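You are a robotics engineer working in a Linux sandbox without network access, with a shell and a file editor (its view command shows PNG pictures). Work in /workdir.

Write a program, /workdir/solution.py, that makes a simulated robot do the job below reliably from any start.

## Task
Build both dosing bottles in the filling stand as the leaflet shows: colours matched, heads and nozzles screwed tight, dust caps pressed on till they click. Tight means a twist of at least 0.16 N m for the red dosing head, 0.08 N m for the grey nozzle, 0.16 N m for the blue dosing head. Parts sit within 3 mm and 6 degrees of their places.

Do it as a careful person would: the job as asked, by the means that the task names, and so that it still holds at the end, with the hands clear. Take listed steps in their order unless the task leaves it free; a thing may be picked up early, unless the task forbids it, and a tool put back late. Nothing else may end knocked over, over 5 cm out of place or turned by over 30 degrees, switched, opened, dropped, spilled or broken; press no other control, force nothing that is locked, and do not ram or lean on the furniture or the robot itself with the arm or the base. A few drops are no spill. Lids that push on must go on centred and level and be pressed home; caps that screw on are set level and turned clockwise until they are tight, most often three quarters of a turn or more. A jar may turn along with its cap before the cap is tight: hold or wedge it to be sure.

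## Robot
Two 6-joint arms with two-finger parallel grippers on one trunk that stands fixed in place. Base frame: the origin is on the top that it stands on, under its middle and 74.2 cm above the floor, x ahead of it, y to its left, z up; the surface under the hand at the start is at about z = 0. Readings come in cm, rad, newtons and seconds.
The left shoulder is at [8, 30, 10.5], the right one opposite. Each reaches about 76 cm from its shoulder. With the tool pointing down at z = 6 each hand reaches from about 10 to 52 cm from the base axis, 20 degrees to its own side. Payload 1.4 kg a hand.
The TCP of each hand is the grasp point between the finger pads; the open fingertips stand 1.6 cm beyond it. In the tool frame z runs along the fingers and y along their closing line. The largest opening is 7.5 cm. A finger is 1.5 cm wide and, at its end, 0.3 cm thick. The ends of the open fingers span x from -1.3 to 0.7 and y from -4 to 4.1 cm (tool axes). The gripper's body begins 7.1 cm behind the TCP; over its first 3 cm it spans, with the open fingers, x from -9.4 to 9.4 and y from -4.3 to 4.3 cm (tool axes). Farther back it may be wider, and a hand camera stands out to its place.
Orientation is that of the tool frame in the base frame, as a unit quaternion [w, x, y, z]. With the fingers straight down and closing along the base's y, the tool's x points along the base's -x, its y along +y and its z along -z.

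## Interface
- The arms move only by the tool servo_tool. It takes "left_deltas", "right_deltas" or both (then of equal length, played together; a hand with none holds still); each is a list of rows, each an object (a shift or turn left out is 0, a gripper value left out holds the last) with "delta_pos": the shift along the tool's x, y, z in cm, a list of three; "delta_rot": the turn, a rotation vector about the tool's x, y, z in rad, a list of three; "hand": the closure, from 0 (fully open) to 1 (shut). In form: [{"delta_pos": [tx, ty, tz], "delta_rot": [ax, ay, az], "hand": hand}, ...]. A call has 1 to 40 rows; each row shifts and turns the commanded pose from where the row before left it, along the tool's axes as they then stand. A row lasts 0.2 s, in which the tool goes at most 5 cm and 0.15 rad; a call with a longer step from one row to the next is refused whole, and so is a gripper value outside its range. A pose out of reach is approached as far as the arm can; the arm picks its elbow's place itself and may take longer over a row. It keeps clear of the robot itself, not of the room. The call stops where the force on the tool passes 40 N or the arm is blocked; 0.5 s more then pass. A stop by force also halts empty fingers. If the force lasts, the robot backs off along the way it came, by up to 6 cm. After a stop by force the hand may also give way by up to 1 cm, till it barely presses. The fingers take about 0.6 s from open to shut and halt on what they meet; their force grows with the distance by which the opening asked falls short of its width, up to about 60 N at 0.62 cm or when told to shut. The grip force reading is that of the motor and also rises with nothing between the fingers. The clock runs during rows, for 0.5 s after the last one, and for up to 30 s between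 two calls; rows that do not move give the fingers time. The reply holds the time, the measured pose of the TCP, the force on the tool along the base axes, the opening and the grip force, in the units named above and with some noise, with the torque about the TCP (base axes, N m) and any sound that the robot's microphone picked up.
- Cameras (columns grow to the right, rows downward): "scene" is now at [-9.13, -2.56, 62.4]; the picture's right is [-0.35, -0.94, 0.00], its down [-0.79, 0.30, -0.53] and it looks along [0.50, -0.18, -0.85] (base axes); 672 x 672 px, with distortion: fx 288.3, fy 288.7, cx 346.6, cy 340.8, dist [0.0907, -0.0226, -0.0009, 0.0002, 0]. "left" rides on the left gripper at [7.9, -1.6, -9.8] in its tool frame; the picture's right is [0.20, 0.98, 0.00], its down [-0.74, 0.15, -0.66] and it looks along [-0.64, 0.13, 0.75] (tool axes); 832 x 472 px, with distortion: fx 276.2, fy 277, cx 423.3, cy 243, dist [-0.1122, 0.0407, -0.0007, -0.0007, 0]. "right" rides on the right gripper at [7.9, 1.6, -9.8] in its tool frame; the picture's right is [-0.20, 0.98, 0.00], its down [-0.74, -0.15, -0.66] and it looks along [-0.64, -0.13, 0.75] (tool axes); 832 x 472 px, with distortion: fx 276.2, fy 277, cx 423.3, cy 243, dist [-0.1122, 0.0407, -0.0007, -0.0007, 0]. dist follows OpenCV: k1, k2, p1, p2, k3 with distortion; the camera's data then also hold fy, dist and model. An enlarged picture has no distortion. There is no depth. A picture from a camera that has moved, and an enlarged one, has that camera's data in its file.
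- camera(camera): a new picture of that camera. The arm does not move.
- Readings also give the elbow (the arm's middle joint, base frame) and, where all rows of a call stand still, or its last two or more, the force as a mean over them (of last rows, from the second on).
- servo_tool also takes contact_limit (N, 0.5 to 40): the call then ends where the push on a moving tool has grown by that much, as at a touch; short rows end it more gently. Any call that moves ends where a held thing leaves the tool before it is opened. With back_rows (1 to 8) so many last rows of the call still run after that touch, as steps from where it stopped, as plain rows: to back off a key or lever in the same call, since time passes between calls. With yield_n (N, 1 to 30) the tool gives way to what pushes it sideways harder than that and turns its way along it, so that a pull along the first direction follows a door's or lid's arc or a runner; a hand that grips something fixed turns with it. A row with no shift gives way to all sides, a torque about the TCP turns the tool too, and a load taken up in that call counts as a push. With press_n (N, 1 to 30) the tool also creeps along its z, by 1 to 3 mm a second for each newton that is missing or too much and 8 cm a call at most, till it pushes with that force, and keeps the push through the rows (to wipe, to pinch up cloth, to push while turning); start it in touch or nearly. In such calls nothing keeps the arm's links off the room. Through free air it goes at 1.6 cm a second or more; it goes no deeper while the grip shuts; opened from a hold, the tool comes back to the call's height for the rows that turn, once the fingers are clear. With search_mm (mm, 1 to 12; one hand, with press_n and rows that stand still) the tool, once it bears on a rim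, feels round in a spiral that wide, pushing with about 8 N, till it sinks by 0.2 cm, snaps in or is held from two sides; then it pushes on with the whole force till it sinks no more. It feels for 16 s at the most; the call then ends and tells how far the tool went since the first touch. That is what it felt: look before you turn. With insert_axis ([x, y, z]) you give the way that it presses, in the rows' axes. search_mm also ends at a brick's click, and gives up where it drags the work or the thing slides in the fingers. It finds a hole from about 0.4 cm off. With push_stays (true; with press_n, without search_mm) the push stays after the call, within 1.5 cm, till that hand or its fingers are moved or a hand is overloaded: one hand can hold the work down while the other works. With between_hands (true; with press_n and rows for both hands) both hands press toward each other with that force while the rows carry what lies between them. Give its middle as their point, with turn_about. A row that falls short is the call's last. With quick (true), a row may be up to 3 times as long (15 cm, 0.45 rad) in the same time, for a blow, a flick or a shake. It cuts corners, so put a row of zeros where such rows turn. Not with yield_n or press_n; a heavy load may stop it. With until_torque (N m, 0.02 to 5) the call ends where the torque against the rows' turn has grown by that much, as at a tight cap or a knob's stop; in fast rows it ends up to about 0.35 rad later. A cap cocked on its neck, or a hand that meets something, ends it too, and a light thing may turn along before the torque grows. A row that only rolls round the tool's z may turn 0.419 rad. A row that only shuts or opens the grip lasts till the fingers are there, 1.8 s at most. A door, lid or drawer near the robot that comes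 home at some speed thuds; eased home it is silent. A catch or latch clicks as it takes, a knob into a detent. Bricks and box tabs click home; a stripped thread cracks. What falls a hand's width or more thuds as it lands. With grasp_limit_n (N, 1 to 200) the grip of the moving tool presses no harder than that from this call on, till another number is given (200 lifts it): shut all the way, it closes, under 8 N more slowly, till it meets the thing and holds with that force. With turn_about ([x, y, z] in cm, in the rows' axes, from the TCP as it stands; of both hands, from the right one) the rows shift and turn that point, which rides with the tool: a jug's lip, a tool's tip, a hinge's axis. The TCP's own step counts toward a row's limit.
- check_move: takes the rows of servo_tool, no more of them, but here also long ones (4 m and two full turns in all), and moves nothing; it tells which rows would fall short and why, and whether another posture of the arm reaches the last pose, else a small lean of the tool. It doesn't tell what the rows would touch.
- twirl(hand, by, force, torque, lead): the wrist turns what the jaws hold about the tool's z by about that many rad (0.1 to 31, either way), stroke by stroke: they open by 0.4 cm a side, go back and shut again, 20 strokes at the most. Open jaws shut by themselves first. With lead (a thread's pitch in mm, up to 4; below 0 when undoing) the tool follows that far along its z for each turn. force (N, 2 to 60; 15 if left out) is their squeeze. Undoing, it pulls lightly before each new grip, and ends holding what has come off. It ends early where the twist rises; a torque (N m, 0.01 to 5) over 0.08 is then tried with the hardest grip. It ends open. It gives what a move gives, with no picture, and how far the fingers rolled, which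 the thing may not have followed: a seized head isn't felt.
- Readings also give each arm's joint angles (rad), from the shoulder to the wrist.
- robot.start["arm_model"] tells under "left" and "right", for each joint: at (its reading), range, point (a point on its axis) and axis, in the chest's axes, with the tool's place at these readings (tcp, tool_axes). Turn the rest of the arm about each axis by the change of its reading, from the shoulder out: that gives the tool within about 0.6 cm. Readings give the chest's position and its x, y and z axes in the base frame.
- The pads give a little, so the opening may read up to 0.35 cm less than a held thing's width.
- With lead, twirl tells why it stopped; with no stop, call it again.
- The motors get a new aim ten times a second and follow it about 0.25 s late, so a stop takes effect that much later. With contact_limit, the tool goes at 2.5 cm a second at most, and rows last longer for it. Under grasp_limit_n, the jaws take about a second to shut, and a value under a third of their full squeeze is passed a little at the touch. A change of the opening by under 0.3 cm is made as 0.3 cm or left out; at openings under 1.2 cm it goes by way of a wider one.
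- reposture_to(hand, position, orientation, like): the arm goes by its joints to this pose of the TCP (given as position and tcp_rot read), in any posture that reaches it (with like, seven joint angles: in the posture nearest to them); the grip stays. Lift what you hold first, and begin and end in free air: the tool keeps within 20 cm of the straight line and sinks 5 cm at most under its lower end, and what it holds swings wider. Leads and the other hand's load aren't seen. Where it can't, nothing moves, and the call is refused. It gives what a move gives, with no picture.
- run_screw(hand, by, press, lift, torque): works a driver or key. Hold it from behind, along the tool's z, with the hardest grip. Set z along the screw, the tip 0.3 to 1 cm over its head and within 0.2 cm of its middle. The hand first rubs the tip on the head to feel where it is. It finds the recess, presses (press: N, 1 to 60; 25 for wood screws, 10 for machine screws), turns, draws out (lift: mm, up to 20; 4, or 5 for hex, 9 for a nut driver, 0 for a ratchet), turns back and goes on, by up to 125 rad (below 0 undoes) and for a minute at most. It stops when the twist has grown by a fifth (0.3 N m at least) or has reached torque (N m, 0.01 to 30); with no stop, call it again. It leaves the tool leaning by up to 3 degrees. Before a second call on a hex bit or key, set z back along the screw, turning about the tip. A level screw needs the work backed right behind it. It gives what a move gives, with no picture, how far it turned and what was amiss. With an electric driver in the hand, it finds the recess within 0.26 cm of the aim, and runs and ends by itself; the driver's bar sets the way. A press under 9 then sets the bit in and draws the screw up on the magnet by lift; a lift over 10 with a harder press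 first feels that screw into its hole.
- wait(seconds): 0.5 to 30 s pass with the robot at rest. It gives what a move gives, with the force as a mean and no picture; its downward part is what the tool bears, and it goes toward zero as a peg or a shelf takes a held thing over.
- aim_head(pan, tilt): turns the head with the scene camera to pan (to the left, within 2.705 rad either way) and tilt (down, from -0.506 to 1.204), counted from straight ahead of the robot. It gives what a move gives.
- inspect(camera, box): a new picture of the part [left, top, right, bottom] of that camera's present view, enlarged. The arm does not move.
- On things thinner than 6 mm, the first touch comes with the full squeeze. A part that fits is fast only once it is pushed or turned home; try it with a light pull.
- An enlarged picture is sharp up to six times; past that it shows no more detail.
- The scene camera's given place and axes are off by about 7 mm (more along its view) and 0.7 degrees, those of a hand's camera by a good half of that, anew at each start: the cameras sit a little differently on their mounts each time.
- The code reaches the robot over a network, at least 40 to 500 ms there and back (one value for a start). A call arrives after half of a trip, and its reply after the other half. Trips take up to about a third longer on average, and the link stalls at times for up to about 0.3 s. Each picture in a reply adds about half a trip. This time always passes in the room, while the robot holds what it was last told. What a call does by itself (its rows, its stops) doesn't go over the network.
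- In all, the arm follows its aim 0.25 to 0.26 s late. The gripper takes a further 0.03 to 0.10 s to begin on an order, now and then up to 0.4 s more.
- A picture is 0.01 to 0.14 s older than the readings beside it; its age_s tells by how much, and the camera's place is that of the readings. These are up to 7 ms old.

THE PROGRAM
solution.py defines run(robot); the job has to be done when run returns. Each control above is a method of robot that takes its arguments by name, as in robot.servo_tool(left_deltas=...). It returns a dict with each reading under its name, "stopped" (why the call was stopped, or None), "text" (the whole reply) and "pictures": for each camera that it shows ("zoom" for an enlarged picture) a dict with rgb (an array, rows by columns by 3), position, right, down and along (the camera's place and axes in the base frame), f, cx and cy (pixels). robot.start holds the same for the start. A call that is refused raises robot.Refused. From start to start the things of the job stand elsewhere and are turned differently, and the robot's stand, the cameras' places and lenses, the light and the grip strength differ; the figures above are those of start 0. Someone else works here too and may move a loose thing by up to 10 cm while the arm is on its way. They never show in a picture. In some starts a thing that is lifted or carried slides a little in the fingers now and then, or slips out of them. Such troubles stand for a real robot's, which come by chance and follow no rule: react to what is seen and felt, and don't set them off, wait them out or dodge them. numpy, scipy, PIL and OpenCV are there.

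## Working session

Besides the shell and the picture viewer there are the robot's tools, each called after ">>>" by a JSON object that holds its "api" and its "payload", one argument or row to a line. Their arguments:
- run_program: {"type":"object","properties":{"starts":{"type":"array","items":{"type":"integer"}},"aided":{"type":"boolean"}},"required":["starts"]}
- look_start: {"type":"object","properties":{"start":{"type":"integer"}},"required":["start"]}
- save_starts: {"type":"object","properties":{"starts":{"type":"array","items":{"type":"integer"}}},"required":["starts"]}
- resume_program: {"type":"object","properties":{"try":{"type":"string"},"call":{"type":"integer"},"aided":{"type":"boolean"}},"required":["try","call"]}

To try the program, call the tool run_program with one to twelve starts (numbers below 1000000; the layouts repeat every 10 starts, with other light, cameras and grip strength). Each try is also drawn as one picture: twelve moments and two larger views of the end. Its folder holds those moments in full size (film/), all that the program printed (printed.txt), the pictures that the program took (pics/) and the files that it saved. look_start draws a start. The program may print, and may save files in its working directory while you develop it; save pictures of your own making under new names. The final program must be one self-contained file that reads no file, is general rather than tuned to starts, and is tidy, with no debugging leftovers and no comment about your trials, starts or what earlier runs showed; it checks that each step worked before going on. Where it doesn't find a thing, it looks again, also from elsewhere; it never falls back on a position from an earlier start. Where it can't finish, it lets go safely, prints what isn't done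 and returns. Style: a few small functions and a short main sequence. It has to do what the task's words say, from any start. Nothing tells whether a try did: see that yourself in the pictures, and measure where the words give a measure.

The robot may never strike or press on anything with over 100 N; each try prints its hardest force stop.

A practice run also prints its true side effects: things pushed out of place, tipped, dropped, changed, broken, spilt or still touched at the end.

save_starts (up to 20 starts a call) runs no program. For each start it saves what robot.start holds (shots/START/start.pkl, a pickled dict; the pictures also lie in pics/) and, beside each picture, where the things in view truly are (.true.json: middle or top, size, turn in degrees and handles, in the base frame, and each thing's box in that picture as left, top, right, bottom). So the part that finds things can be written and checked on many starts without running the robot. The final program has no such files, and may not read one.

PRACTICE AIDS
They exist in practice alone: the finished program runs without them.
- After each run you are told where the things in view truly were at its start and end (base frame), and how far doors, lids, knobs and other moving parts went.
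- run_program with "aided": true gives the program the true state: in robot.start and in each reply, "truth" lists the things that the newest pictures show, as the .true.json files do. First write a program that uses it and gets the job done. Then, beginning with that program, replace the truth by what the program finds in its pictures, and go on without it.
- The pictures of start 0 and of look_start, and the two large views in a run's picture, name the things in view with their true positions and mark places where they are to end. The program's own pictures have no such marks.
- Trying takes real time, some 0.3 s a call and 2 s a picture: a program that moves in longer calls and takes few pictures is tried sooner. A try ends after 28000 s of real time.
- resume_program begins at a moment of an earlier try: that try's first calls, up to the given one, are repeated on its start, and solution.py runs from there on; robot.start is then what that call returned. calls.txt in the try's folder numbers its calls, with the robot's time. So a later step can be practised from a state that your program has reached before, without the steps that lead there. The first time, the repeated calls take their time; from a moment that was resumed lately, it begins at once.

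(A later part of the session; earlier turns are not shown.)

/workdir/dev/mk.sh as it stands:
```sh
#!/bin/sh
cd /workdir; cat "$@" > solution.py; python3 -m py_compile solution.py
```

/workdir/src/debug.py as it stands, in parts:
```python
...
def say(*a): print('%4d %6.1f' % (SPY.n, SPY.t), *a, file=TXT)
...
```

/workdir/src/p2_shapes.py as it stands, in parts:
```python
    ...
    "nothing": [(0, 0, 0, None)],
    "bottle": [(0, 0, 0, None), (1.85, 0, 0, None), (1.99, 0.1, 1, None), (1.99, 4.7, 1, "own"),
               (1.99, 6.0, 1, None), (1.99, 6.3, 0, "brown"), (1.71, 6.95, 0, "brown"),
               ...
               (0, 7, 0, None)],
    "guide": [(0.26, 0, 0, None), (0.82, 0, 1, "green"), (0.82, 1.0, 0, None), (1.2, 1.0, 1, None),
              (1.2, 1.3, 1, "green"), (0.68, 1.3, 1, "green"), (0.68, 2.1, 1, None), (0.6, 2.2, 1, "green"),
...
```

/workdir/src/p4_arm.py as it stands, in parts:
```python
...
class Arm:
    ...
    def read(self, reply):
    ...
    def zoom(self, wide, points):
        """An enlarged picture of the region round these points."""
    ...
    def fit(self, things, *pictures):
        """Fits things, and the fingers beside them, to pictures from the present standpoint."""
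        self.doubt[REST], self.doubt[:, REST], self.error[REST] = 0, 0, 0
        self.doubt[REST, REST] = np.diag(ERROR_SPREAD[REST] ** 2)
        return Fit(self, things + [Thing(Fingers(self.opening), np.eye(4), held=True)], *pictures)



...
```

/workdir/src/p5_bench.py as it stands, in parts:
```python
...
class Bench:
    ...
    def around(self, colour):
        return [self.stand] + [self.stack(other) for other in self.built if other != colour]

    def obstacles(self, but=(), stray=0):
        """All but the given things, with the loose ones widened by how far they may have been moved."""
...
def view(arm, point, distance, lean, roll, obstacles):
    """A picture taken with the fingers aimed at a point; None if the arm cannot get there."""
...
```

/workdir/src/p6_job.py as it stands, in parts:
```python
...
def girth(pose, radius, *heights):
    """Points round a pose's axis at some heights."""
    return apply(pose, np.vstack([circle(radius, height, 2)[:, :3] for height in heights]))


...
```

```bash
cd /workdir && cat src/p4_arm.py
```

```text
# ---------------------------------------------------------------- the arms

# What makes an arm's true pose differ from its readings: joint offsets and play, the place of its foot,
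# of its camera and of its fingers, and a small rest that changes from one standpoint to the next.
OFFSETS, PLAY, FOOT, MOUNT, FINGERS, REST = (slice(a, a + n) for a, n in
                                             ((0, 6), (6, 6), (12, 6), (18, 6), (24, 3), (27, 6)))
ERROR_SPREAD = np.repeat([0.035, 0.002, 2.0, 0.6, 0.012, 0.06, 0.35, 0.008, 0.15, 0.03, 0.0012],
                         [6, 6, 2, 1, 2, 1, 3, 3, 3, 3, 3])
STIFFNESS = np.array([80, 80, 80, 10, 10, 10])  # N m per rad
FRICTION = np.array([0.0075, -0.0025, 0.0145, 0.0135, 0.0133, 0.015])  # how far a joint trails its command
SAG = np.array([0, 0, -0.0035, 0.0025, 0, 0])  # how far its command lies off when it is at ease
SHOULDER_ONLY = np.eye(6)[1]
OPEN = 7.5
FINGER_POINTS = np.array([(0.5, 0.3, 1.6), (-0.6, 0, 1.6), (-1.9, 0, 0.1), (-2.9, 0, -1.5), (-4.5, 0, -3.4),
                          (-6, 0, -5.3), (0.5, 0.8, -1.2), (0.5, 1.6, -3.3), (0.5, 2.4, -5.3)])
BODY_POINTS = np.array(list(product(np.linspace(-9.4, 10.6, 11), np.linspace(-4.3, 4.3, 5), [-7.1])))


def pointing(lean):
    """The hand pointing down, leaning forward about its closing line."""
    return turn((np.pi - lean) * Y)


class Arm:
    """One arm with its camera. Its poses are true ones, as far as the calibration has got."""

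    def __init__(self, robot, side):
        self.robot, self.side = robot, side
        self.foot = shift(np.multiply(robot.start["arm_model"][side]["point"][0], [1, 1, 0]))
        self.error, self.doubt = np.zeros(len(ERROR_SPREAD)), np.diag(ERROR_SPREAD ** 2)
        self.sag, self.slack = SAG, np.zeros(6)
        self.q, self.held, self.heard, self.in_step = None, None, "", False
        self.read(robot.start)
        self.command = self.q
        view = robot.start["pictures"][side]
        camera = shift(view["position"])
        camera[:3, :3] = Rotation.from_matrix(np.c_[view["right"], view["down"], view["along"]]).as_matrix()
        self.mount = inv(self.foot @ forward(self.q)) @ camera

    def read(self, reply):
        position, quaternion, self.force, self.moment, self.opening = (
            reply[f"{self.side}_{name}"] for name in ("position", "tcp_rot", "force", "moment", "opening"))
        pose = shift(position)
        pose[:3, :3] = Rotation.from_quat(np.roll(quaternion, -1)).as_matrix()
        q = inverse(inv(self.foot) @ pose)
        if self.q is not None:
            self.slack = np.clip(self.slack - (q - self.q) / 0.003, -1, 1)
        self.q = q
        self.heard += str(reply.get("heard", ""))

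    # --- true poses

    def flange(self, error, q):
        q = q + error[OFFSETS] + error[PLAY] * self.slack
        return self.foot @ twist(error[FOOT]) @ forward(q) @ twist(error[REST])

    def camera(self, error=None, q=None):
        error = self.error if error is None else error
        return self.flange(error, self.q if q is None else q) @ self.mount @ twist(error[MOUNT])

    def hand(self, q=None):
        return self.flange(self.error, self.q if q is None else q) @ shift(self.error[FINGERS])

    @property
    def base(self):
        return self.foot @ twist(self.error[FOOT])

    def polar(self, point):
        x, y, _ = point - self.base[:3, 3]
        return np.hypot(x, y), np.arctan2(y, x)

    def facing(self, point, roll=0):
        """An upright frame at a point, with x away from the arm's foot but for the roll."""
        return shift(point) @ turn((self.polar(point)[1] + roll) * Z)

    def roll(self):
        """The hand's present roll, in the sense of `facing`."""
        closing = (inv(self.facing(self.hand()[:3, 3])) @ self.hand())[:2, 1]
        return np.arctan2(-closing[0], closing[1])

    def solve(self, pose):
        """Joint angles for a hand's pose, and how far the hand has to tip outward to get there."""
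        pivot = (pose @ self.held.pose if self.held else pose)[:3, 3]
        frame, tail = self.facing(pivot), inv(twist(self.error[REST]) @ shift(self.error[FINGERS]))
        for tip in np.arange(0, 1, 0.015):
            q = inverse(inv(self.base) @ frame @ turn(-tip * Y) @ inv(frame) @ pose @ tail) - self.error[OFFSETS]
            if q[3] < HIGH[3] - 0.035 and q[2] > 0.5:
                if np.all((q > LOW) & (q < HIGH)):
                    return q, tip
                break
        raise Trouble(f"the {self.side} arm does not reach {pose[:3, 3].round()}")

    def tips(self, pose):
        """How far the hand has to tip outward for a pose; infinite if that does not help."""
        try:
            return self.solve(pose)[1]
        except Trouble:
            return np.inf

    # --- motion

    def rows(self, commands, longest=4.5, widest=0.13):
        """The tool's rows that lead through these joint commands."""
        rows, last = [], self.command
        for command in commands:
            step = untwist(inv(forward(last)) @ forward(command))
            count = int(max(norm(step[:3]) / longest, norm(step[3:]) / widest)) + 1
            poses = [forward(q) for q in np.linspace(last, command, count + 1)]
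            steps = [untwist(inv(a) @ b).tolist() for a, b in zip(poses, poses[1:])]
            rows += [{"delta_pos": step[:3], "delta_rot": step[3:]} for step in steps]
            last = command
        return rows

    def send(self, commands, opening=None, **limits):
        commands = np.clip(commands, LOW + 0.002, HIGH - 0.002)
        rows = self.rows(commands)
        if opening is not None:
            rows = [dict(row, hand=1 - min(opening / OPEN, 1)) for row in rows]
        self.command = commands[-1]
        for first in range(0, len(rows), 40):
            reply = self.robot.servo_tool(**{f"{self.side}_deltas": rows[first:first + 40]}, **limits)
            self.read(reply)
            if reply["stopped"] or any("out of reach" in key for key in reply):
                self.command, self.in_step = self.q, False
                raise Trouble(f"the {self.side} arm stopped short ({reply['stopped'] or 'out of reach'})")

    def get_in_step(self):
        """Gives the arm an absolute aim, since a stop leaves its commanded pose unknown."""
        if not self.in_step:
            pose = self.foot @ forward(self.q)
            quaternion = np.roll(Rotation.from_matrix(pose[:3, :3]).as_quat(), 1)
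            self.command, self.in_step = self.q, True
            self.read(self.robot.reposture_to(hand=self.side, position=pose[:3, 3].tolist(),
                                              orientation=quaternion.tolist()))

    def allows(self, poses):
        """Whether the arm gets through these poses without meeting the robot."""
        if max(map(self.tips, poses)) == np.inf:
            return False
        self.get_in_step()
        rows = self.rows([self.solve(pose)[0] for pose in poses], 30, 1)
        return not any("fall short" in key for key in self.robot.check_move(**{f"{self.side}_deltas": rows}))

    def pressing(self, q, force):
        """The change of command with which the soft joints push straight down."""
        return -force * jacobian(forward, q)[2] / 100 / STIFFNESS

    def lead(self, q, way=0):
        """The command that brings the joints to q when they come this way; the shoulder's lag grows with its load."""
        load = norm((forward(q) @ shift(-TCP - WRIST * Z))[:2, 3]) - SHOULDER[0]
        return q + self.sag + FRICTION * way + load * SHOULDER_ONLY * (0.00068 * way - 0.00018)

    def glide(self, poses, opening=None, press=0, learn=False):
        """Follows poses, leading each joint by its friction; in free air it can learn the joints' sag."""
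        self.get_in_step()
        commands, start, last, way = [], self.q, self.q, np.zeros(6)
        for q in [self.solve(pose)[0] for pose in poses]:
            moves = abs(q - last) > 0.003
            way, last = np.where(moves, np.sign(q - last), way), np.where(moves, q, last)
            commands.append(self.lead(q, way) + self.error[PLAY] * way + self.pressing(q, press))
        self.send(commands + commands[-1:] * 2, opening)
        if learn and abs(self.force[2]) < 3:
            miss = np.clip(self.command - self.lead(self.q, way), -0.01, 0.01)
            self.sag = self.sag + 0.12 * miss * ((self.q - start) * way > 0.02)

    def move(self, goal, step=1.0, **options):
        self.glide(line(self.hand(), goal, step), **options)

    def relax(self, opening=None, rows=1, **limits):
        """Sets each command amid its joint's friction, so that the hand pushes on nothing."""
        self.get_in_step()
        self.send([self.lead(self.q)] * rows, opening, **limits)

    def grip(self, force):
        self.relax(0, 7, grasp_limit_n=force)

    def settle(self, goal, point=np.zeros(3), within=0.04, height=0.12):
        """Inches a point of the hand to a goal, with the two wrist joints and for the height the shoulder."""
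        extra = np.zeros((3, 6))
        for attempt in range(20):
            miss, start = goal - apply(self.hand(), point), self.q
            leeway = max(1, attempt / 8)
            joints = [3, 4] if abs(miss[2]) < height * leeway else [3, 4, 1]
            if norm(miss[:2]) < within * leeway and len(joints) == 2:
                break
            slopes = jacobian(lambda q: self.hand(q) @ shift(point), start)[:len(joints), joints]
            step = np.zeros(6)
            step[joints] = np.linalg.solve(slopes, miss[:len(joints)])
            step[joints] *= abs(step[joints]) * norm(slopes, axis=0) > 0.6 * within
            way = np.sign(step).astype(int)
            self.send([self.lead(start + step, way) + way * extra[way, range(6)]] * 2)
            short = (start + step - self.q) * way
            extra[way, range(6)] += 0.5 * np.clip(short, -0.008, 0.008) + 0.001 * (abs(self.q - start) < 0.0015)
        self.relax()

    def dip_way(self, point):
        """Where a point of the hand goes for each cm that the shoulder alone lowers it, and the shoulder's turn."""
        slope = jacobian(lambda q: self.hand(q) @ shift(point), self.q)[:3, 1]
        return slope / -slope[2], 1 / -slope[2]

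    def dip(self, point, depth):
        """Lowers a point of the hand with the shoulder alone, so that no other joint's friction sets it off."""
        turns = np.linspace(0, depth * self.dip_way(point)[1], 4)[1:]
        self.send([self.lead(self.q + angle * SHOULDER_ONLY, SHOULDER_ONLY) for angle in turns])

    # --- ways through the room; an obstacle is an upright cylinder: place, radius and top

    def lack(self, pose, obstacles, margin, opening=OPEN):
        """How much higher the hand, with what it holds, must be to clear the obstacles."""
        half = (self.opening if self.held else opening) / 2
        points = [BODY_POINTS] + [(FINGER_POINTS + half * Y) * [1, side, 1] for side in (1, -1)]
        if self.held:
            points.append(apply(self.held.pose, circle(self.held.shape.radius, 0, 2)[:, :3]))
        points = apply(pose, np.vstack(points))
        return max([top + margin - points[norm((points - place)[:, :2], axis=1) < radius + margin, 2].min(initial=99)
                    for place, radius, top in obstacles], default=-99)

    def route(self, goal, obstacles):
        """Poses from here to a goal: up, out from the shoulder, round over all obstacles, in and down."""
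        ends = self.hand(), goal
        raised = [shift(max(11 - end[2, 3], 0) * Z) @ end for end in ends]
        outer = [shift(max(16 - self.polar(end[:3, 3])[0], 0) * self.facing(end[:3, 3])[:3, 0]) @ end
                 for end in raised]
        first, last = (self.solve(end)[0] for end in outer)
        count = int(max(abs(last - first) * [14, 14, 10, 8, 8, 8])) + 2
        poses = raised[:1] + line(raised[0], outer[0], 2) + [self.hand(q) for q in np.linspace(first, last, count)]
        poses += line(outer[1], raised[1], 2)
        places = np.array([pose[:3, 3] for pose in poses])
        heights = places[:, 2] + [max(self.lack(pose, obstacles, 1.3), 0) for pose in poses]
        apart = norm(places[:, None, :2] - places[:, :2], axis=2)
        heights = (heights - np.maximum(apart - 2, 0)).max(axis=1)
        poses = [shift((height - pose[2, 3]) * Z) @ pose for pose, height in zip(poses, heights)]
        return line(ends[0], poses[0], 1.5) + poses + line(poses[-1], goal, 1.0)

    def travel(self, goal, obstacles, opening=None):
        self.glide(self.route(goal, obstacles), opening)

    def over(self, pose, obstacles, margin=1.3):
        """The pose, raised as far as it takes to clear the obstacles."""
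        return shift(max(self.lack(pose, obstacles, margin), 0) * Z) @ pose

    # --- camera

    def picture(self):
        return Picture(self.robot.camera(camera=self.side)["pictures"][self.side])

    def zoom(self, wide, points):
        """An enlarged picture of the region round these points."""
        pixels = wide.project(apply(inv(self.camera()), points))
        half = np.maximum(np.ptp(pixels, axis=0) / 2 + 14, wide.size / 9)
        half = np.minimum((half / wide.size).max(), 0.35) * wide.size
        middle = np.clip((pixels.min(0) + pixels.max(0)) / 2, half, wide.size - half)
        box = np.r_[middle - half, middle + half].astype(int).tolist()
        return Picture(self.robot.inspect(camera=self.side, box=box)["pictures"]["zoom"])

    def fit(self, things, *pictures):
        """Fits things, and the fingers beside them, to pictures from the present standpoint."""
        self.doubt[REST], self.doubt[:, REST], self.error[REST] = 0, 0, 0
        self.doubt[REST, REST] = np.diag(ERROR_SPREAD[REST] ** 2)
        return Fit(self, things + [Thing(Fingers(self.opening), np.eye(4), held=True)], *pictures)



    def look_at(self, things, *pictures):
        """Fits things and, if the first of them matches the pictures, takes the result over."""
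        fit = self.fit(things, *pictures)
        if fit.matches[0] > 0.35:
            fit.accept()
        return fit.matches[0] > 0.35
```

```bash
cd /workdir && cat src/p5_bench.py src/p6_job.py
```

```text
# ---------------------------------------------------------------- finding things

# The parts in the leaflet's order. Heights in the stand at which a part's foot enters, comes to rest and
# is home; the height over its foot at which it is gripped, the squeeze, and the opening that results.
Part = namedtuple("Part", "enters rests home grip squeeze width")
PARTS = {
    "bottle": Part(2.8, 0.8, 0.8, 4.6, 55, 3.85),
    "guide": Part(10.0, 9.0, 9.0, 3.15, 30, 1.3),
    "pin": Part(11.2, 8.6, 8.6, 4.5, 25, 1.05),
    "head": Part(11.6, 9.4, 8.8, 2.2, 45, 3.49),
    "collar": Part(12.7, 10.85, 10.85, 1.85, 25, 3.89),
    "nozzle": Part(14.2, 13.5, 13.0, 1.9, 40, 2.14),
    "cap": Part(12.7, 11.8, 11.7, 2.4, 40, 3.1),
}
TRAY = 0.4
UNSURVEYED = [(np.zeros(3), np.inf, 9.8)]


class Bench:
    """What is known of the stand, the loose parts and the two stacks in the stand's pockets."""

    def __init__(self, stand):
        self.stand = Thing(Stand(), stand)
        self.loose = {}
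        self.built = {colour: [] for colour in Stand.POCKETS}

    def pocket(self, colour):
        return self.stand.pose @ shift(Stand.POCKETS[colour] * X)

    def stack(self, colour):
        shape = lathe(colour, *[(kind, PARTS[kind].home) for kind in self.built[colour]] or [("nothing", 0)])
        return Thing(shape, self.pocket(colour), (0.07, 0.07, 0.02, 0.008, 0.008, 0))

    def around(self, colour):
        return [self.stand] + [self.stack(other) for other in self.built if other != colour]

    def obstacles(self, but=(), stray=0):
        """All but the given things, with the loose ones widened by how far they may have been moved."""
        found = [(apply(self.stand.pose, x * X), 5, Stand.TOP) for x in (-6.5, 0, 6.5)]
        for colour in self.built:
            if colour not in but:
                found.append((self.stack(colour).place, 2, self.stack(colour).shape.height))
        return found + [(thing.place, thing.shape.radius + stray, thing.place[2] + thing.shape.height)
                        for key, thing in self.loose.items() if key not in but]


def outward(arm, radius, angle, height, lean):
    """A pose over the table, in polar coordinates round the arm's foot."""
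    return arm.base @ turn(angle * Z) @ shift([radius, 0, height]) @ pointing(lean)


def park(arm, obstacles):
    arm.travel(outward(arm, 20, 1.3 * np.sign(arm.foot[1, 3]), 18, 0.2), obstacles)


def view(arm, point, distance, lean, roll, obstacles):
    """A picture taken with the fingers aimed at a point; None if the arm cannot get there."""
    goal = arm.over(arm.facing(point, roll) @ pointing(lean) @ shift(-distance * Z), obstacles)
    if not arm.allows([shift(1.5 * Z) @ goal, goal]):
        return None
    arm.travel(shift(1.5 * Z) @ goal, obstacles, OPEN)
    arm.move(goal, learn=True)
    return arm.picture()


def sweep(arm):
    """Pictures of all the table before an arm, each with the joint angles at which it was taken."""
    views = []
    for angle in np.linspace(1.3, -1.3, 7) * np.sign(arm.foot[1, 3]):
        arm.travel(outward(arm, 15, angle, 17, 0.12), UNSURVEYED, OPEN)
        views.append((arm.picture(), arm.q))
    return views


def find_stand(arm, views):
    """The stand's pose as the arm's readings have it, seen first in a sweep and then from right above."""
    def candidates(picture, camera, centre, reach):
        return search(picture, camera, Stand(), centre * [1, 1, 0], reach, ANY_YAW, 0.45)

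    found = [hit for picture, q in views for hit in candidates(picture, arm.camera(q=q), arm.hand(q)[:3, 3], 32)]
    for _, pose in sorted(found, key=lambda hit: -hit[0])[:3]:
        for roll in (0, 0.9, -0.9):
            picture = view(arm, pose[:3, 3], 16, 0.1, roll, UNSURVEYED)
            for score, closer in candidates(picture, arm.camera(), pose[:3, 3], 6) if picture else ():
                if score > 0.35:
                    return closer
    return None


def calibrate(bench, arm, seen):
    """Learns an arm's errors from many views of the stand, which it has just seen at this pose."""
    arm.error[FOOT] = untwist(inv(arm.foot) @ bench.stand.pose @ inv(seen) @ arm.foot)
    arm.look_at([bench.stand], arm.picture())
    good = 0
    for aside, distance, lean, roll in ((0, 15, 0.15, 0), (-5, 13, 0, 0.9), (0, 13, 0, 1.6), (0, 15, 0.3, 1.2),
                                        (0, 19, 0.45, 0), (0, 15, 0.3, -1.2), (0, 13, 0, -1.6), (5, 13, 0, -0.9),
                                        (13, 17, 0.1, 0), (-13, 17, 0.1, 0), (0, 13, -0.15, 0)):
        point = apply(arm.facing(bench.stand.place, roll), aside * Y)
        picture = view(arm, point, distance, lean, roll, UNSURVEYED)
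        good += bool(picture and arm.look_at([bench.stand], picture))
    if good < 5:
        raise Trouble(f"the {arm.side} arm could not be calibrated")


def loose_shape(colour, kind):
    return lathe(colour, ("holder", 0), ("pin", 0)) if kind == "pin" else lathe(colour, (kind, 0))


def likeliest(shape, views, centre, reach, taken):
    """The place near a centre, off the places taken, at which the views agree best on a shape; or None."""
    found = [(score, pose[:3, 3]) for picture, camera in views
             for score, pose in search(picture, camera, shape, centre * [1, 1, 0] + TRAY * Z, reach)
             if all(norm((pose[:3, 3] - place)[:2]) > radius + 0.5 for place, radius, _ in taken)]
    if not found:
        return None
    scores, places = map(np.array, zip(*found))
    support = (norm(places[:, None] - places, axis=2) < 1.2) * scores ** 2
    best = support[support.sum(1).argmax()]
    return best @ places / best.sum() if best.sum() > 0.07 else None


def survey(bench, arm, colour, centre):
    """Looks round a place, from several sides, for all loose parts of one colour's kit."""
    kinds = [kind for kind in ("bottle", "head", "cap", "guide", "collar", "nozzle", "pin")
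             if kind not in bench.built[colour]]
    obstacles = bench.obstacles(stray=10) + ([] if bench.built[colour] else UNSURVEYED)
    views = []
    for out, aside, roll in ((0, 0, 0), (0, 0, 1.2), (0, 0, -1.2), (0, 0, 0), (-6, 7, 0), (-6, -7, 0),
                             (5, -9, 0.6), (5, 9, -0.6)):
        picture = view(arm, apply(arm.facing(centre), np.array([out, aside, 0])), 13, 0.1, roll, obstacles)
        if not picture:
            continue
        views.append((picture, arm.camera()))
        for kind in kinds:
            bench.loose.pop((colour, kind), None)
        for kind in kinds:
            shape = loose_shape(colour, kind)
            place = likeliest(shape, views, centre, 15 + 2 * len(views), bench.obstacles())
            if place is not None:
                bench.loose[colour, kind] = Thing(shape, shift(place))
        places = [thing.place for (own, _), thing in bench.loose.items() if own == colour]
        centre = np.mean(places or [centre], axis=0)
        if len(views) >= 3 and len(places) == len(kinds):
            return
    raise Trouble(f"not all parts for the {colour} bottle were found")


def set_up(robot):
    """Finds the stand, calibrates the arm nearest to each pocket, and finds the parts."""
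    arms, views, bench = [Arm(robot, side) for side in ("right", "left")], {}, None
    for arm in arms:
        arm.move(shift(2 * Z) @ arm.hand())
        park(arm, UNSURVEYED)
    workers = {}
    for arm in arms:
        if bench and arm not in workers.values():
            continue
        views = sweep(arm)
        seen = find_stand(arm, views)
        if seen is not None and not bench:
            bench = Bench(seen)
            workers = {colour: min(arms, key=lambda a: a.polar(bench.pocket(colour)[:3, 3])[0])
                       for colour in bench.built}
        if seen is not None and arm in workers.values():
            calibrate(bench, arm, seen)
            views = [(picture, arm.camera(q=q)) for picture, q in views]
            for colour in [colour for colour in workers if workers[colour] is arm]:
                places = [likeliest(lathe(colour, (kind, 0)), views, bench.stand.place, 45, bench.obstacles())
                          for kind in ("head", "cap")]
                places = [place for place in places if place is not None]
                if places:
                    survey(bench, arm, colour, places[0])
        park(arm, UNSURVEYED)
    if not bench or len(bench.loose) < 2 * len(PARTS):
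        raise Trouble("the stand or the parts were not found")
    return bench, workers


# ---------------------------------------------------------------- handling the parts

ROLLS = sorted(np.arange(-1.5, 1.6, 0.25), key=abs)
FIRM, SLIPPED = (0.06, 0.02, 0.12, 0.006, 0.025, 0), (0.3, 0.03, 0.5, 0.01, 0.15, 0)


def girth(pose, radius, *heights):
    """Points round a pose's axis at some heights."""
    return apply(pose, np.vstack([circle(radius, height, 2)[:, :3] for height in heights]))


def clearance(kind):
    """The opening with which the fingers pass a part."""
    return min(PARTS[kind].width + 2.4, OPEN)


def choose_grip(bench, arm, colour, kind):
    """The lean and roll with which the hand gets at a loose part."""
    point = bench.loose[colour, kind].place + PARTS[kind].grip * Z
    others = bench.obstacles(but=[(colour, kind)])
    for margin, lean, roll in product((1.0, 0.4), (0.18, 0, 0.32, 0.45), ROLLS):
        grasp = arm.facing(point, roll) @ pointing(lean)
        if arm.tips(grasp) == 0 and arm.lack(grasp, others, margin, clearance(kind)) <= 0:
            if arm.allows([shift(8 * Z) @ grasp, grasp]):
                return lean, roll
    raise Trouble(f"the hand cannot get at the {kind}")


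def sight(bench, arm, colour, kind, reach):
    """Measures where a loose part is, if it is within reach of where it was last seen."""
    thing, wide = bench.loose[colour, kind], arm.picture()
    for score, pose in search(wide, arm.camera(), thing.shape, thing.place, reach, step=0.1)[:1]:
        seen = Thing(thing.shape, shift(pose[:3, 3]), (0.2, 0.2, 0.02, 0.005, 0.005, 0))
        zoom = arm.zoom(wide, girth(seen.pose, seen.shape.radius, 0, seen.shape.height))
        if score > 0.15 and arm.look_at([seen], wide, zoom):
            bench.loose[colour, kind] = seen
            return True
    return False


def pick(bench, arm, colour, kind):
    """Takes a loose part; if it is no longer where it was, looks for it anew."""
    part = PARTS[kind]
    lean, roll = choose_grip(bench, arm, colour, kind)

    def grasp():
        return arm.facing(bench.loose[colour, kind].place + part.grip * Z, roll) @ pointing(lean)

    arm.travel(arm.over(grasp(), bench.obstacles(stray=3), 1.7), bench.obstacles(stray=10), clearance(kind))
    if not sight(bench, arm, colour, kind, 1.5):
        raise Trouble(f"the {kind} has been moved")
    arm.move(shift(max(arm.hand()[2, 3] - grasp()[2, 3] - 1, 2) * Z) @ grasp(), 0.6)
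    arm.move(shift(0.5 * Z) @ grasp(), 0.6, learn=True)
    if not sight(bench, arm, colour, kind, 1.0):
        raise Trouble(f"the {kind} has been moved")
    arm.move(grasp(), 0.25)
    arm.settle(grasp()[:3, 3], within=0.07)
    arm.grip(part.squeeze)
    if abs(arm.opening - part.width) > 0.3:
        raise Trouble(f"the {kind} was missed")
    pose = inv(arm.hand()) @ arm.facing(bench.loose.pop((colour, kind)).place, roll)
    pose[1, 3] = 0
    arm.held = Thing(lathe(colour, (kind, 0)), pose, held=True, pivot=part.grip)
    arm.move(shift(2 * Z) @ arm.hand(), 0.5)


def look_at_stack(bench, arm, colour, kind):
    """Measures how the part lies in the hand and where the stack is; gives the stack's pose."""
    if abs(arm.opening - PARTS[kind].width) > 0.4:
        raise Trouble(f"the {kind} has slipped out")
    stack, wide, held = bench.stack(colour), arm.picture(), arm.held
    region = girth(arm.hand() @ held.pose, held.shape.radius, 0, held.shape.height)
    zoom = arm.zoom(wide, np.vstack([region, girth(stack.pose, 2, PARTS[kind].enters - 1.5)]))
    fits = []
    for held.spread in (FIRM, SLIPPED):
        fits.append(arm.fit([held, stack, *bench.around(colour)], wide, zoom))
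    fit = fits[bool(fits[1].matches[0] > fits[0].matches[0] + 0.06)]
    if fit.matches[0] < 0.3 or fit.matches[1 if bench.built[colour] else 2] < 0.3:
        raise Trouble(f"the {kind} or its place cannot be made out")
    fit.accept()
    return stack.pose


def insert(bench, arm, colour, kind):
    """Carries the held part over its stack and lowers it till it rests."""
    part, axis = PARTS[kind], bench.pocket(colour)

    def holding(height, roll):
        return arm.facing(apply(axis, height * Z), roll) @ inv(arm.held.pose)

    def fits(roll):
        return (arm.lack(holding(part.rests, roll), bench.obstacles(but=[colour])[3:], 0.8) <= 0
                and arm.allows([holding(top, roll), holding(part.rests, roll)]))

    top = max(bench.stack(colour).shape.height, Stand.TOP) + 1.3
    roll = next(filter(fits, sorted(ROLLS, key=lambda roll: arm.tips(holding(part.enters, roll)))), None)
    if roll is None:
        raise Trouble(f"the hand cannot bring the {kind} to its place")
    arm.travel(holding(top + 0.5, roll), bench.obstacles(stray=10))
    for out in (0, 0.12, -0.12, 0.24, -0.24):
        arm.move(holding(top, roll), 0.5)
        axis = look_at_stack(bench, arm, colour, kind)
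        arm.move(holding(top - 0.7, roll), 0.4)
        arm.move(holding(part.enters + 0.35, roll), 0.4, learn=True)
        axis = look_at_stack(bench, arm, colour, kind)
        foot = arm.held.place
        mouth = apply(axis, part.enters * Z) + out * arm.facing(axis[:3, 3], roll)[:3, 0]
        arm.settle(mouth - 0.33 * arm.dip_way(foot)[0], foot, height=0.15)
        arm.dip(foot, apply(arm.hand(), foot)[2] - part.enters + 0.55)
        if apply(arm.hand(), foot)[2] < part.enters - 0.25:
            arm.move(holding(part.rests - 0.25, roll), 0.3)
            if apply(arm.hand(), foot)[2] < part.rests + 0.3:
                return
    raise Trouble(f"the {kind} does not go into its place")


def let_go(arm, kind):
    arm.relax(rows=2)
    arm.relax(clearance(kind), 4)
    arm.held = None


def screw(bench, arm, colour, kind, torque):
    """Turns a part clockwise, stroke by stroke, till the twist is well over the torque asked for.

    The bottle turns along in its pocket unless it is pressed down, so the press grows with the twist.
    """
    part, axis = PARTS[kind], bench.stack(colour).pose
    height, idle, press, tight = part.rests, None, 9, 0

    def gripping(height, rolls):
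        return [arm.facing(apply(axis, (height + part.grip) * Z), roll) @ pointing(lean) for roll in rolls]

    for lean, span in ((0, 1.5), (0, 1.0), (0.12, 0.9), (0.25, 0.7)):
        poses = gripping(height, np.linspace(span, -span, 5))
        if max(map(arm.tips, poses)) == 0 and arm.allows(poses):
            break
    for _ in range(int(30 / span / 2)):
        arm.glide(gripping(height, np.arange(arm.roll(), span, 0.1)) + gripping(height, [span]))
        arm.settle(apply(axis, (height + part.grip) * Z), within=0.06, height=0.15)
        arm.grip(part.squeeze)
        start, twists = arm.hand()[2, 3], []
        for rolls in np.array_split(np.arange(span, -span, -0.08), int(span * 3)):
            arm.glide(gripping(arm.hand()[2, 3] - part.grip, rolls), press=press)
            twists.append(arm.moment[2])
            if idle is not None and twists[-1] - idle > 1.3 * torque:
                tight += 1
            elif idle is not None and twists[-1] - idle > 0.06:
                press = min(press + 4, 21)
            if tight == 2:
                break
        idle = np.median(twists) if idle is None else idle
        height = max(height - 0.3 * (part.rests - part.home), part.home)
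        let_go(arm, kind)
        if tight == 2:
            return
    raise Trouble(f"the {kind} does not get tight")


def press_on(arm):
    """Presses the held cap down till it clicks."""
    arm.heard = ""
    for force in range(8, 27, 3):
        arm.glide([arm.hand()] * 3, press=force)
        if arm.heard:
            return
    raise Trouble("the cap does not click")


def is_seated(bench, arm, colour, kind):
    """Raises the hand and checks in a picture that a part sits where it belongs."""
    stack, shape = bench.stack(colour), lathe(colour, (kind, 0))
    seat = stack.pose @ shift(PARTS[kind].home * Z)
    arm.move(arm.over(arm.hand(), [(stack.place, 2, max(seat[2, 3] + shape.height, stack.shape.height))], 0.6), 0.6)
    wide = arm.picture()
    zoom = arm.zoom(wide, girth(seat, 2, -1, shape.height))
    fit = arm.fit([Thing(shape, seat, (0.08, 0.08, 0.3, 0.03, 0.03, 0)), stack, *bench.around(colour)], wide, zoom)
    change = fit.change(0)
    return fit.matches[0] > 0.3 and norm(change[:3]) < 0.3 and norm(change[3:]) < 0.1


TORQUES = {"head": 0.16, "nozzle": 0.08}


def mount(bench, arm, colour, kind):
    """One step of the leaflet for one bottle."""
    pick(bench, arm, colour, kind)
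    insert(bench, arm, colour, kind)
    if kind == "cap":
        press_on(arm)
    let_go(arm, kind)
    if kind in TORQUES:
        screw(bench, arm, colour, kind, TORQUES[kind])
    if not is_seated(bench, arm, colour, kind):
        say('NOT SEATED')
    bench.built[colour].append(kind)


def run(robot):
    bench, workers = set_up(robot)
    for kind, colour in product(PARTS, workers):
        mount(bench, workers[colour], colour, kind)
        if len(set(workers.values())) > 1:
            park(workers[colour], bench.obstacles(stray=10))
    park(workers[colour], bench.obstacles(stray=10))
```

```bash
cd /workdir && cat src/debug.py src/off.py src/mk.sh tmp/sh.py tmp/ba.py
```

```text
# ================= development only =================
import pickle, time, os
np.set_printoptions(precision=3, suppress=True, linewidth=220)
LOG = []; TXT = open('log.txt', 'w', buffering=1)
class Spy:
    def __init__(s, robot): s.r = robot; s.n = 0; s.start = robot.start; s.Refused = robot.Refused; s.truth = {}; s.t = 0; s.last = None; s.note(robot.start)
    def note(s, r):
        s.t = r.get('t', s.t)
        if 'truth' in r: s.last = r['truth']
        for k in r:
            if not (k.startswith(('left_', 'right_', 'chest', 'head', 'truth', 'pictures', 'arm_model')) or k in ('t', 'text', 'stopped', 'taken', 'every row is in reach') or 'allow a turn' in k or 'fall short' in k): print('   !! call', s.n, k, str(r[k])[:200], file=TXT)
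        if r.get('stopped'): print('   !! call', s.n, 'stopped', r['stopped'], file=TXT)
    def __getattr__(s, name):
        f = getattr(s.r, name)
        def call(**kw):
            s.n += 1; r = f(**kw); s.note(r)
            for c, p in r.get('pictures', {}).items(): p['file'] = '%03d_%s' % (s.n, c)
            return r
        return call
def say(*a): print('%4d %6.1f' % (SPY.n, SPY.t), *a, file=TXT)
_pinit = Picture.__init__
def pinit(s, data): _pinit(s, data); s.data = data
Picture.__init__ = pinit
def describe(sh): return ('stand',) if isinstance(sh, Stand) else ('fingers', sh.half * 2) if isinstance(sh, Fingers) else ('lathe', sh.colour, sh.pieces)
def short(sh): d = describe(sh); return d[0] if d[0] != 'lathe' else d[2][-1][0] + ('*' if len(d[2]) > 1 else '')
def armstate(a): return {k: (v.copy() if hasattr(v, 'copy') else v) for k, v in vars(a).items() if k not in ('robot', 'held')}
_finit = Fit.__init__
def finit(s, arm, things, *pics):
    rec = dict(n=SPY.n, arm=armstate(arm), things=[(describe(t.shape), t.pose.copy(), t.spread, t.held, t.pivot) for t in things], pics=[p.data['file'] for p in pics], truth=SPY.last)
    _finit(s, arm, things, *pics); rec.update(state=s.state, matches=s.matches, accepted=False); s.rec = rec; LOG.append(rec)
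    d = s.state[len(arm.error):].reshape(-1, 6)
    say('fit', ' | '.join('%s %.2f' % (short(t.shape), m) + (' %s %s' % (x[:3].round(2), np.degrees(x[3:5]).round(1)) if np.any(t.spread) else '') for t, m, x in zip(things, s.matches, d)), 'cam', untwist(inv(arm.camera()) @ arm.camera(s.state)).round(3))
Fit.__init__ = finit
_accept = Fit.accept
def accept(s): s.rec['accepted'] = True; _accept(s)
Fit.accept = accept
_picture = Arm.picture
def picture(s): p = _picture(s); LOG.append(dict(n=SPY.n, arm=armstate(s), pics=[p.data['file']], truth=SPY.last)); return p
Arm.picture = picture
def truth_near(point, within, frame=None):
    if not SPY.last or frame is None: return ''
    st = [t for t in SPY.last if t['name'] == 'filling stand']
    if st: SPY.stand = shift([*st[0]['centre'][:2], 0]) @ turn(np.radians(st[0]['yaw']) * Z)
    if not hasattr(SPY, 'stand'): return ''
    to = frame @ inv(SPY.stand); out = []
    for t in SPY.last:
        c = apply(to, np.array(t['centre'], float))
        if norm((c - point)[:2]) < within and 'stand' not in t['name']: out.append('%s d%s z%s t%s y%s' % (t['name'].split()[-1], (c - point)[:2].round(2), t['foot_top_z'][0], t['tilt'], t['yaw']))
    return '; '.join(out)
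def traced(owner, name, after=None):
    f = owner[name] if isinstance(owner, dict) else getattr(owner, name)
    def g(*a, **k):
        words = [x for x in a if isinstance(x, str)]
        if not after: say('>>', name, *words)
        try: r = f(*a, **k)
        except Trouble as e: say('!! TROUBLE in', name, e); raise
        if after: say('  ', name, after(r, *a, **k))
        return r
    if isinstance(owner, dict): owner[name] = g
    else: setattr(owner, name, g)
def state(a): return 'tcp %s F %s Mz %.2f open %.2f' % (a.hand()[:3, 3].round(2), np.array(a.force), a.moment[2], a.opening)
G = globals(); BENCH = []
if 'Bench' in G:
    _binit = Bench.__init__
    def binit(s, st): _binit(s, st); BENCH.append(s)
    Bench.__init__ = binit
    def near(p, within=2): return truth_near(p, within, BENCH[0].stand.pose) if BENCH else ''
    for n in ('sweep', 'calibrate', 'pick', 'insert', 'screw', 'press_on', 'mount'): traced(G, n)
    traced(G, 'find_stand', lambda r, *a: None if r is None else untwist(r))
    traced(G, 'survey', lambda r, b, a, c, *x: ' '.join('%s %s' % (k[1], t.place[:2].round(1)) for k, t in b.loose.items() if k[0] == c))
    traced(G, 'choose_grip', lambda r, *a: np.array(r))
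    traced(G, 'sight', lambda r, b, a, c, k, *x: '%s %s %s | %s' % (r, b.loose[c, k].place.round(2), state(a), near(b.loose[c, k].place)))
    traced(G, 'look_at_stack', lambda r, b, a, c, k: 'held %s foot-axis %s | %s' % (untwist(a.held.pose @ DOWN).round(3), (apply(a.hand(), a.held.place) - r[:3, 3]).round(2), near(r[:3, 3], 2.5)))
    traced(G, 'is_seated', lambda r, b, a, c, k: '%s | %s' % (r, near(b.pocket(c)[:3, 3], 2.5)))
    traced(Arm, 'settle', lambda r, a, goal, point=np.zeros(3), **k: 'miss %s' % (apply(a.hand(), point) - goal).round(2))
    traced(Arm, 'dip', lambda r, a, point, d: 'foot %s %s' % (apply(a.hand(), point).round(2), state(a)))
    traced(Arm, 'grip', lambda r, a, f: state(a))
    traced(Arm, 'glide', lambda r, a, poses, *x, **k: '%s miss %s %s%s' % (k.get('press', ''), (a.hand() - poses[-1])[:3, 3].round(2), state(a), ' foot %.2f' % apply(a.hand(), a.held.place)[2] if a.held else ''))
_run = run
def run(robot):
    global SPY
    SPY = Spy(robot); t0 = time.process_time()
    try: _run(SPY)
    finally: pickle.dump(LOG, open('log.pkl', 'wb')); say('cpu %.0f' % (time.process_time() - t0))
"""offline helpers: exec(open('src/off.py').read())"""
import pickle, json, glob, sys, time, os
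exec(''.join(open('/workdir/src/%s.py' % f).read() for f in ('p1_geometry', 'p2_shapes', 'p3_vision', 'p4_arm')))
np.set_printoptions(precision=3, suppress=True, linewidth=220)
sys.path.insert(0, '/workdir/tmp'); from mont import mont
@lru_cache(None)
def pic_files(run):
    calls = [int(l.split()[0]) for l in open(f'{run}/calls.txt') if l.split()[3] in ('camera', 'inspect')]
    files = sorted((os.path.basename(f)[:-4] for f in glob.glob(f'{run}/pics/*.png') if not os.path.basename(f).startswith('000')), key=lambda n: int(n.split('_')[0]))
    return dict(zip(calls, files))
def load_pic(run, name):
    name = pic_files(run)[int(name.split('_')[0])]
    d = json.load(open(f'{run}/pics/{name}.json')); d = {k: (np.array(v) if isinstance(v, list) else v) for k, v in d.items()}
    d['rgb'] = cv2.imread(f'{run}/pics/{name}.png')[:, :, ::-1].copy(); p = Picture(d); p.data = d; return p
def load_arm(rec):
    a = Arm.__new__(Arm); a.__dict__.update({k: (v.copy() if hasattr(v, 'copy') else v) for k, v in rec['arm'].items()}); a.held = None; return a
def shape_of(d): return Stand() if d[0] == 'stand' else Fingers(d[1]) if d[0] == 'fingers' else lathe(d[1], *d[2])
def load_things(rec): return [Thing(shape_of(d), *rest) for d, *rest in rec['things']]
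def log(run): return pickle.load(open(f'{run}/log.pkl', 'rb'))
def draw(pic, uvs, k=1, cols=((0, 255, 255), (255, 0, 255), (255, 255, 0), (0, 128, 255), (0, 255, 0))):
    img = cv2.resize(np.ascontiguousarray(pic.data['rgb'][:, :, ::-1]), None, fx=k, fy=k, interpolation=cv2.INTER_CUBIC); H, W = img.shape[:2]
    for i, uv in enumerate(uvs):
        for u, v in (uv + .5) * k - .5:
            if 0 <= u < W - 1 and 0 <= v < H - 1: img[int(round(v)), int(round(u))] = cols[i % len(cols)]
    return img
def refit(run, rec):
    a = load_arm(rec); pics = [load_pic(run, n) for n in rec['pics']]; return Fit(a, load_things(rec), *pics), pics
def overlay(fit, pic, k=1): return draw(pic, [fit.outline(pic, i)[0] for i in range(len(fit.things))], k)
NAMES = {'iron oxide bottle': ('bottle', 'red'), 'cobalt oxide bottle': ('bottle', 'blue'), 'pin guide': ('guide', None), 'dosing pin': ('pin', None), 'hanger collar': ('collar', None), 'red dosing head': ('head', 'red'), 'blue dosing head': ('head', 'blue'), 'grey nozzle': ('nozzle', None), 'red dust cap': ('cap', 'red'), 'blue dust cap': ('cap', 'blue')}
def all_truth(L):
    T = {}
    for r in L:
        for t in r.get('truth') or []:
            if t['name'] in NAMES: T[(*NAMES[t['name']], tuple(t['centre']))] = t
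    return T
#!/bin/sh
# mk.sh task.py [extra...]  -> solution.py
cd /workdir/src; cat p1_geometry.py p2_shapes.py p3_vision.py p4_arm.py "$@" > ../solution.py; python3 -m py_compile ../solution.py
exec(open('src/off.py').read())
# usage: sh.py run n1 n2 ... : overlays of the last fit at those call numbers (zoom if any)
run=sys.argv[1]; L=[r for r in log(run) if 'things' in r]; ims=[]
for n in sys.argv[2:]:
    wide=n.endswith('w'); raw=n.endswith('r'); r=[r for r in L if r['n']==int(n.rstrip('wr'))][-1]
    f,p=refit(run,r); pic=p[0] if wide else p[-1]; print(n,f.matches,[f.change(k).round(2) for k in range(len(f.things)) if np.any(f.things[k].spread)])
    cv2.imwrite(f'tmp/o{len(ims)}.png',draw(pic,[]) if raw else overlay(f,pic)); ims.append(f'tmp/o{len(ims)}.png')
os.system('python3 tmp/mont.py tmp/m.png 2 1 '+' '.join(ims))
"""bundle of SECTIONS over logged fits.  ba.py kinds... -- runs...   (uses records whose things include these kinds)"""
exec(open('src/off.py').read())
from multiprocessing import Pool
i=sys.argv.index('--'); KINDS=sys.argv[1:i]; RUNS=sys.argv[i+1:]
def params():
    P=[]
    for kind in KINDS:
        rows=SECTIONS[kind]
        for c in (0,1):
            groups=[]
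            for i,row in enumerate(rows):
                if groups and rows[i-1][c]==row[c]: groups[-1].append(i)
                else: groups.append([i])
            P+=[(kind,c,g) for g in groups if not (c==0 and rows[g[0]][0]==0)]
    return P
P=params()
def derivs(shape,pts):
    """d point / d params (N,3,P)"""
    D=np.zeros((len(pts),3,len(P)))
    if not isinstance(shape,Lathe) or not len(pts): return D
    rz=np.c_[norm(pts[:,:2],axis=1),pts[:,2]]; out=unit(pts*[1,1,0]); best=np.full(len(pts),9.); 
    for kind,foot in shape.pieces:
        rows=SECTIONS[kind]
        for i in range(len(rows)):
            j=(i+1)%len(rows); a,b=np.array(rows[i][:2])+[0,foot],np.array(rows[j][:2])+[0,foot]
            t=np.clip((rz-a)@(b-a)/((b-a)@(b-a)+1e-12),0,1); d=norm(a+t[:,None]*(b-a)-rz,axis=1); m=d<best-1e-7; best[m]=d[m]; D[m]=0
            for p,(k,c,g) in enumerate(P):
                if k==kind: D[m,:,p]=(((i in g)*(1-t)+(j in g)*t)[:,None]*(out if c==0 else Z))[m]
    return D
def normal(job):
    run,rec,sections=job; SECTIONS.update(sections); lathe.cache_clear()
    f,pics=refit(run,rec); S=len(f.state); H=np.zeros((S+len(P),)*2); g=np.zeros(S+len(P)); H[:S,:S]=inv(f.doubt); g[:S]=H[:S,:S]@(f.start-f.state); ms=[]
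    for pic,window in [(pics[0],2)]+[(p,WIN) for p in pics[1:]]:
        for k,t in enumerate(f.things):
            px,across,motion,scale=f.outline(pic,k)
            if len(px)<20: continue
            pose=f.in_camera(k,f.state); e=f.edges[k][:,:3]; pc=apply(pose,e); sh=pic.shows(pic.project(pc)); e,pc=e[sh],pc[sh]
            per=np.stack([pic.project(pc+1e-3*ax)-px for ax in (X,Y,Z)],-1)/1e-3
            J=np.c_[(across[...,None]*motion).sum(1),np.einsum('ni,nij,jk,nkp->np',across,per,pose[:3,:3],derivs(t.shape,e))]
            off,cl=pic.nearest_edges(px,across,window); noise=np.hypot(.4,.012*scale); w=cl**2/noise**2*min(1,150/len(px))/(1+(off/(window/3))**2)
            H+=(J.T*w)@J; g+=(J.T*w)@off
    A=np.linalg.solve(H[:S,:S],np.c_[H[:S,S:],g[:S]]); m=[x for t,x in zip(f.things,f.matches) if isinstance(t.shape,Lathe) and t.shape.pieces[-1][0] in KINDS]
    ok=min(m,default=1)>.25
    return (H[S:,S:]-H[S:,:S]@A[:,:-1])*ok,(g[S:]-H[S:,:S]@A[:,-1])*ok,np.mean(m) if m else np.nan
recs=[]
for run in RUNS:
    last={}
    for r in log(run):
        if 'things' in r and len(r['pics'])>1 and any(d[0]=='lathe' and any(p[0] in KINDS for p in d[2]) for d,*_ in r['things'][:2]):
            if r['n'] not in last or r['accepted']: last[r['n']]=r
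    recs+=[(run,r) for r in last.values()]
recs=recs[::len(recs)//int(os.environ.get('N',70))+1]; print(len(recs),'records')
total=np.zeros(len(P)); SIG=np.array([.05 if c==0 else .12 for k,c,g in P]); SIG[[SECTIONS[k][g[0]][c]==0 for k,c,g in P]]=.02
for WIN in (6,5,4,4,3,3):
    with Pool(2) as pool: out=pool.map(normal,[(run,r,SECTIONS) for run,r in recs])
    H=sum(o[0] for o in out)+np.diag(SIG**-2); g=sum(o[1] for o in out)-total/SIG**2; d=np.linalg.solve(H,g); total+=d
    for (k,c,grp),x in zip(P,d):
        for i in grp: row=list(SECTIONS[k][i]); row[c]+=x; SECTIONS[k][i]=tuple(row)
    print('match %.3f step %.3f'%(np.nanmean([o[2] for o in out]),abs(d).max()),flush=True)
sd=np.sqrt(np.diag(inv(H)))
for k in KINDS:
    print(k,'[', ', '.join('(%g, %g, %d, %s)'%(round(r,3),round(z,2),rim,json.dumps(p).replace('null','None')) for r,z,rim,p in SECTIONS[k]),']')
    print('   ',' '.join('%s%s %+.2f±%.3f'%('rz'[c],g,t,s) for (kk,c,g),t,s in zip(P,total,sd) if kk==k))
```

```bash
cd /workdir && python3 - <<'E'
import re
s=open('src/p2_shapes.py').read()
a=s.index('    "bottle": [('); b=s.index('    "guide": [(')
s=s[:a]+'''    "bottle": [(0, 0, 0, None), (1.85, 0, 0, None), (1.975, 0.3, 1, None), (1.975, 4.83, 1, "own"),
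               (1.975, 6.11, 1, None), (1.975, 6.34, 0, "brown"), (1.71, 7.06, 0, "brown"),
               (1.145, 7.66, 0, "brown"), (1.145, 9.17, 1, None), (0.9, 9.17, 1, None), (0.9, 7, 0, None),
               (0, 7, 0, None)],
'''+s[b:]
open('src/p2_shapes.py','w').write(s)
s=open('src/debug.py').read()
s=s.replace("_run = run\n","""PHOTO = True
if 'Bench' in G and PHOTO:
    _mount = mount
    def mount(bench, arm, colour, kind):
        _mount(bench, arm, colour, kind); say('>> photos')
        stack = bench.stack(colour); top = stack.shape.height
        for dist, lean, roll in ((3, .3, .9), (5, .6, 0), (3, .3, -.9)):
            try: wide = view(arm, stack.place + (top - 1) * Z, dist, lean, roll, bench.obstacles(stray=3))
            except Trouble: wide = None
            if wide:
                stack = bench.stack(colour); zoom = arm.zoom(wide, girth(stack.pose, 2, max(top - 7, 2), top))
                arm.fit([stack, *bench.around(colour)], wide, zoom)
_run = run
""")
open('src/debug.py','w').write(s)
E
sh src/mk.sh p5_bench.py p6_job.py debug.py; echo ok
```

```text
ok
```

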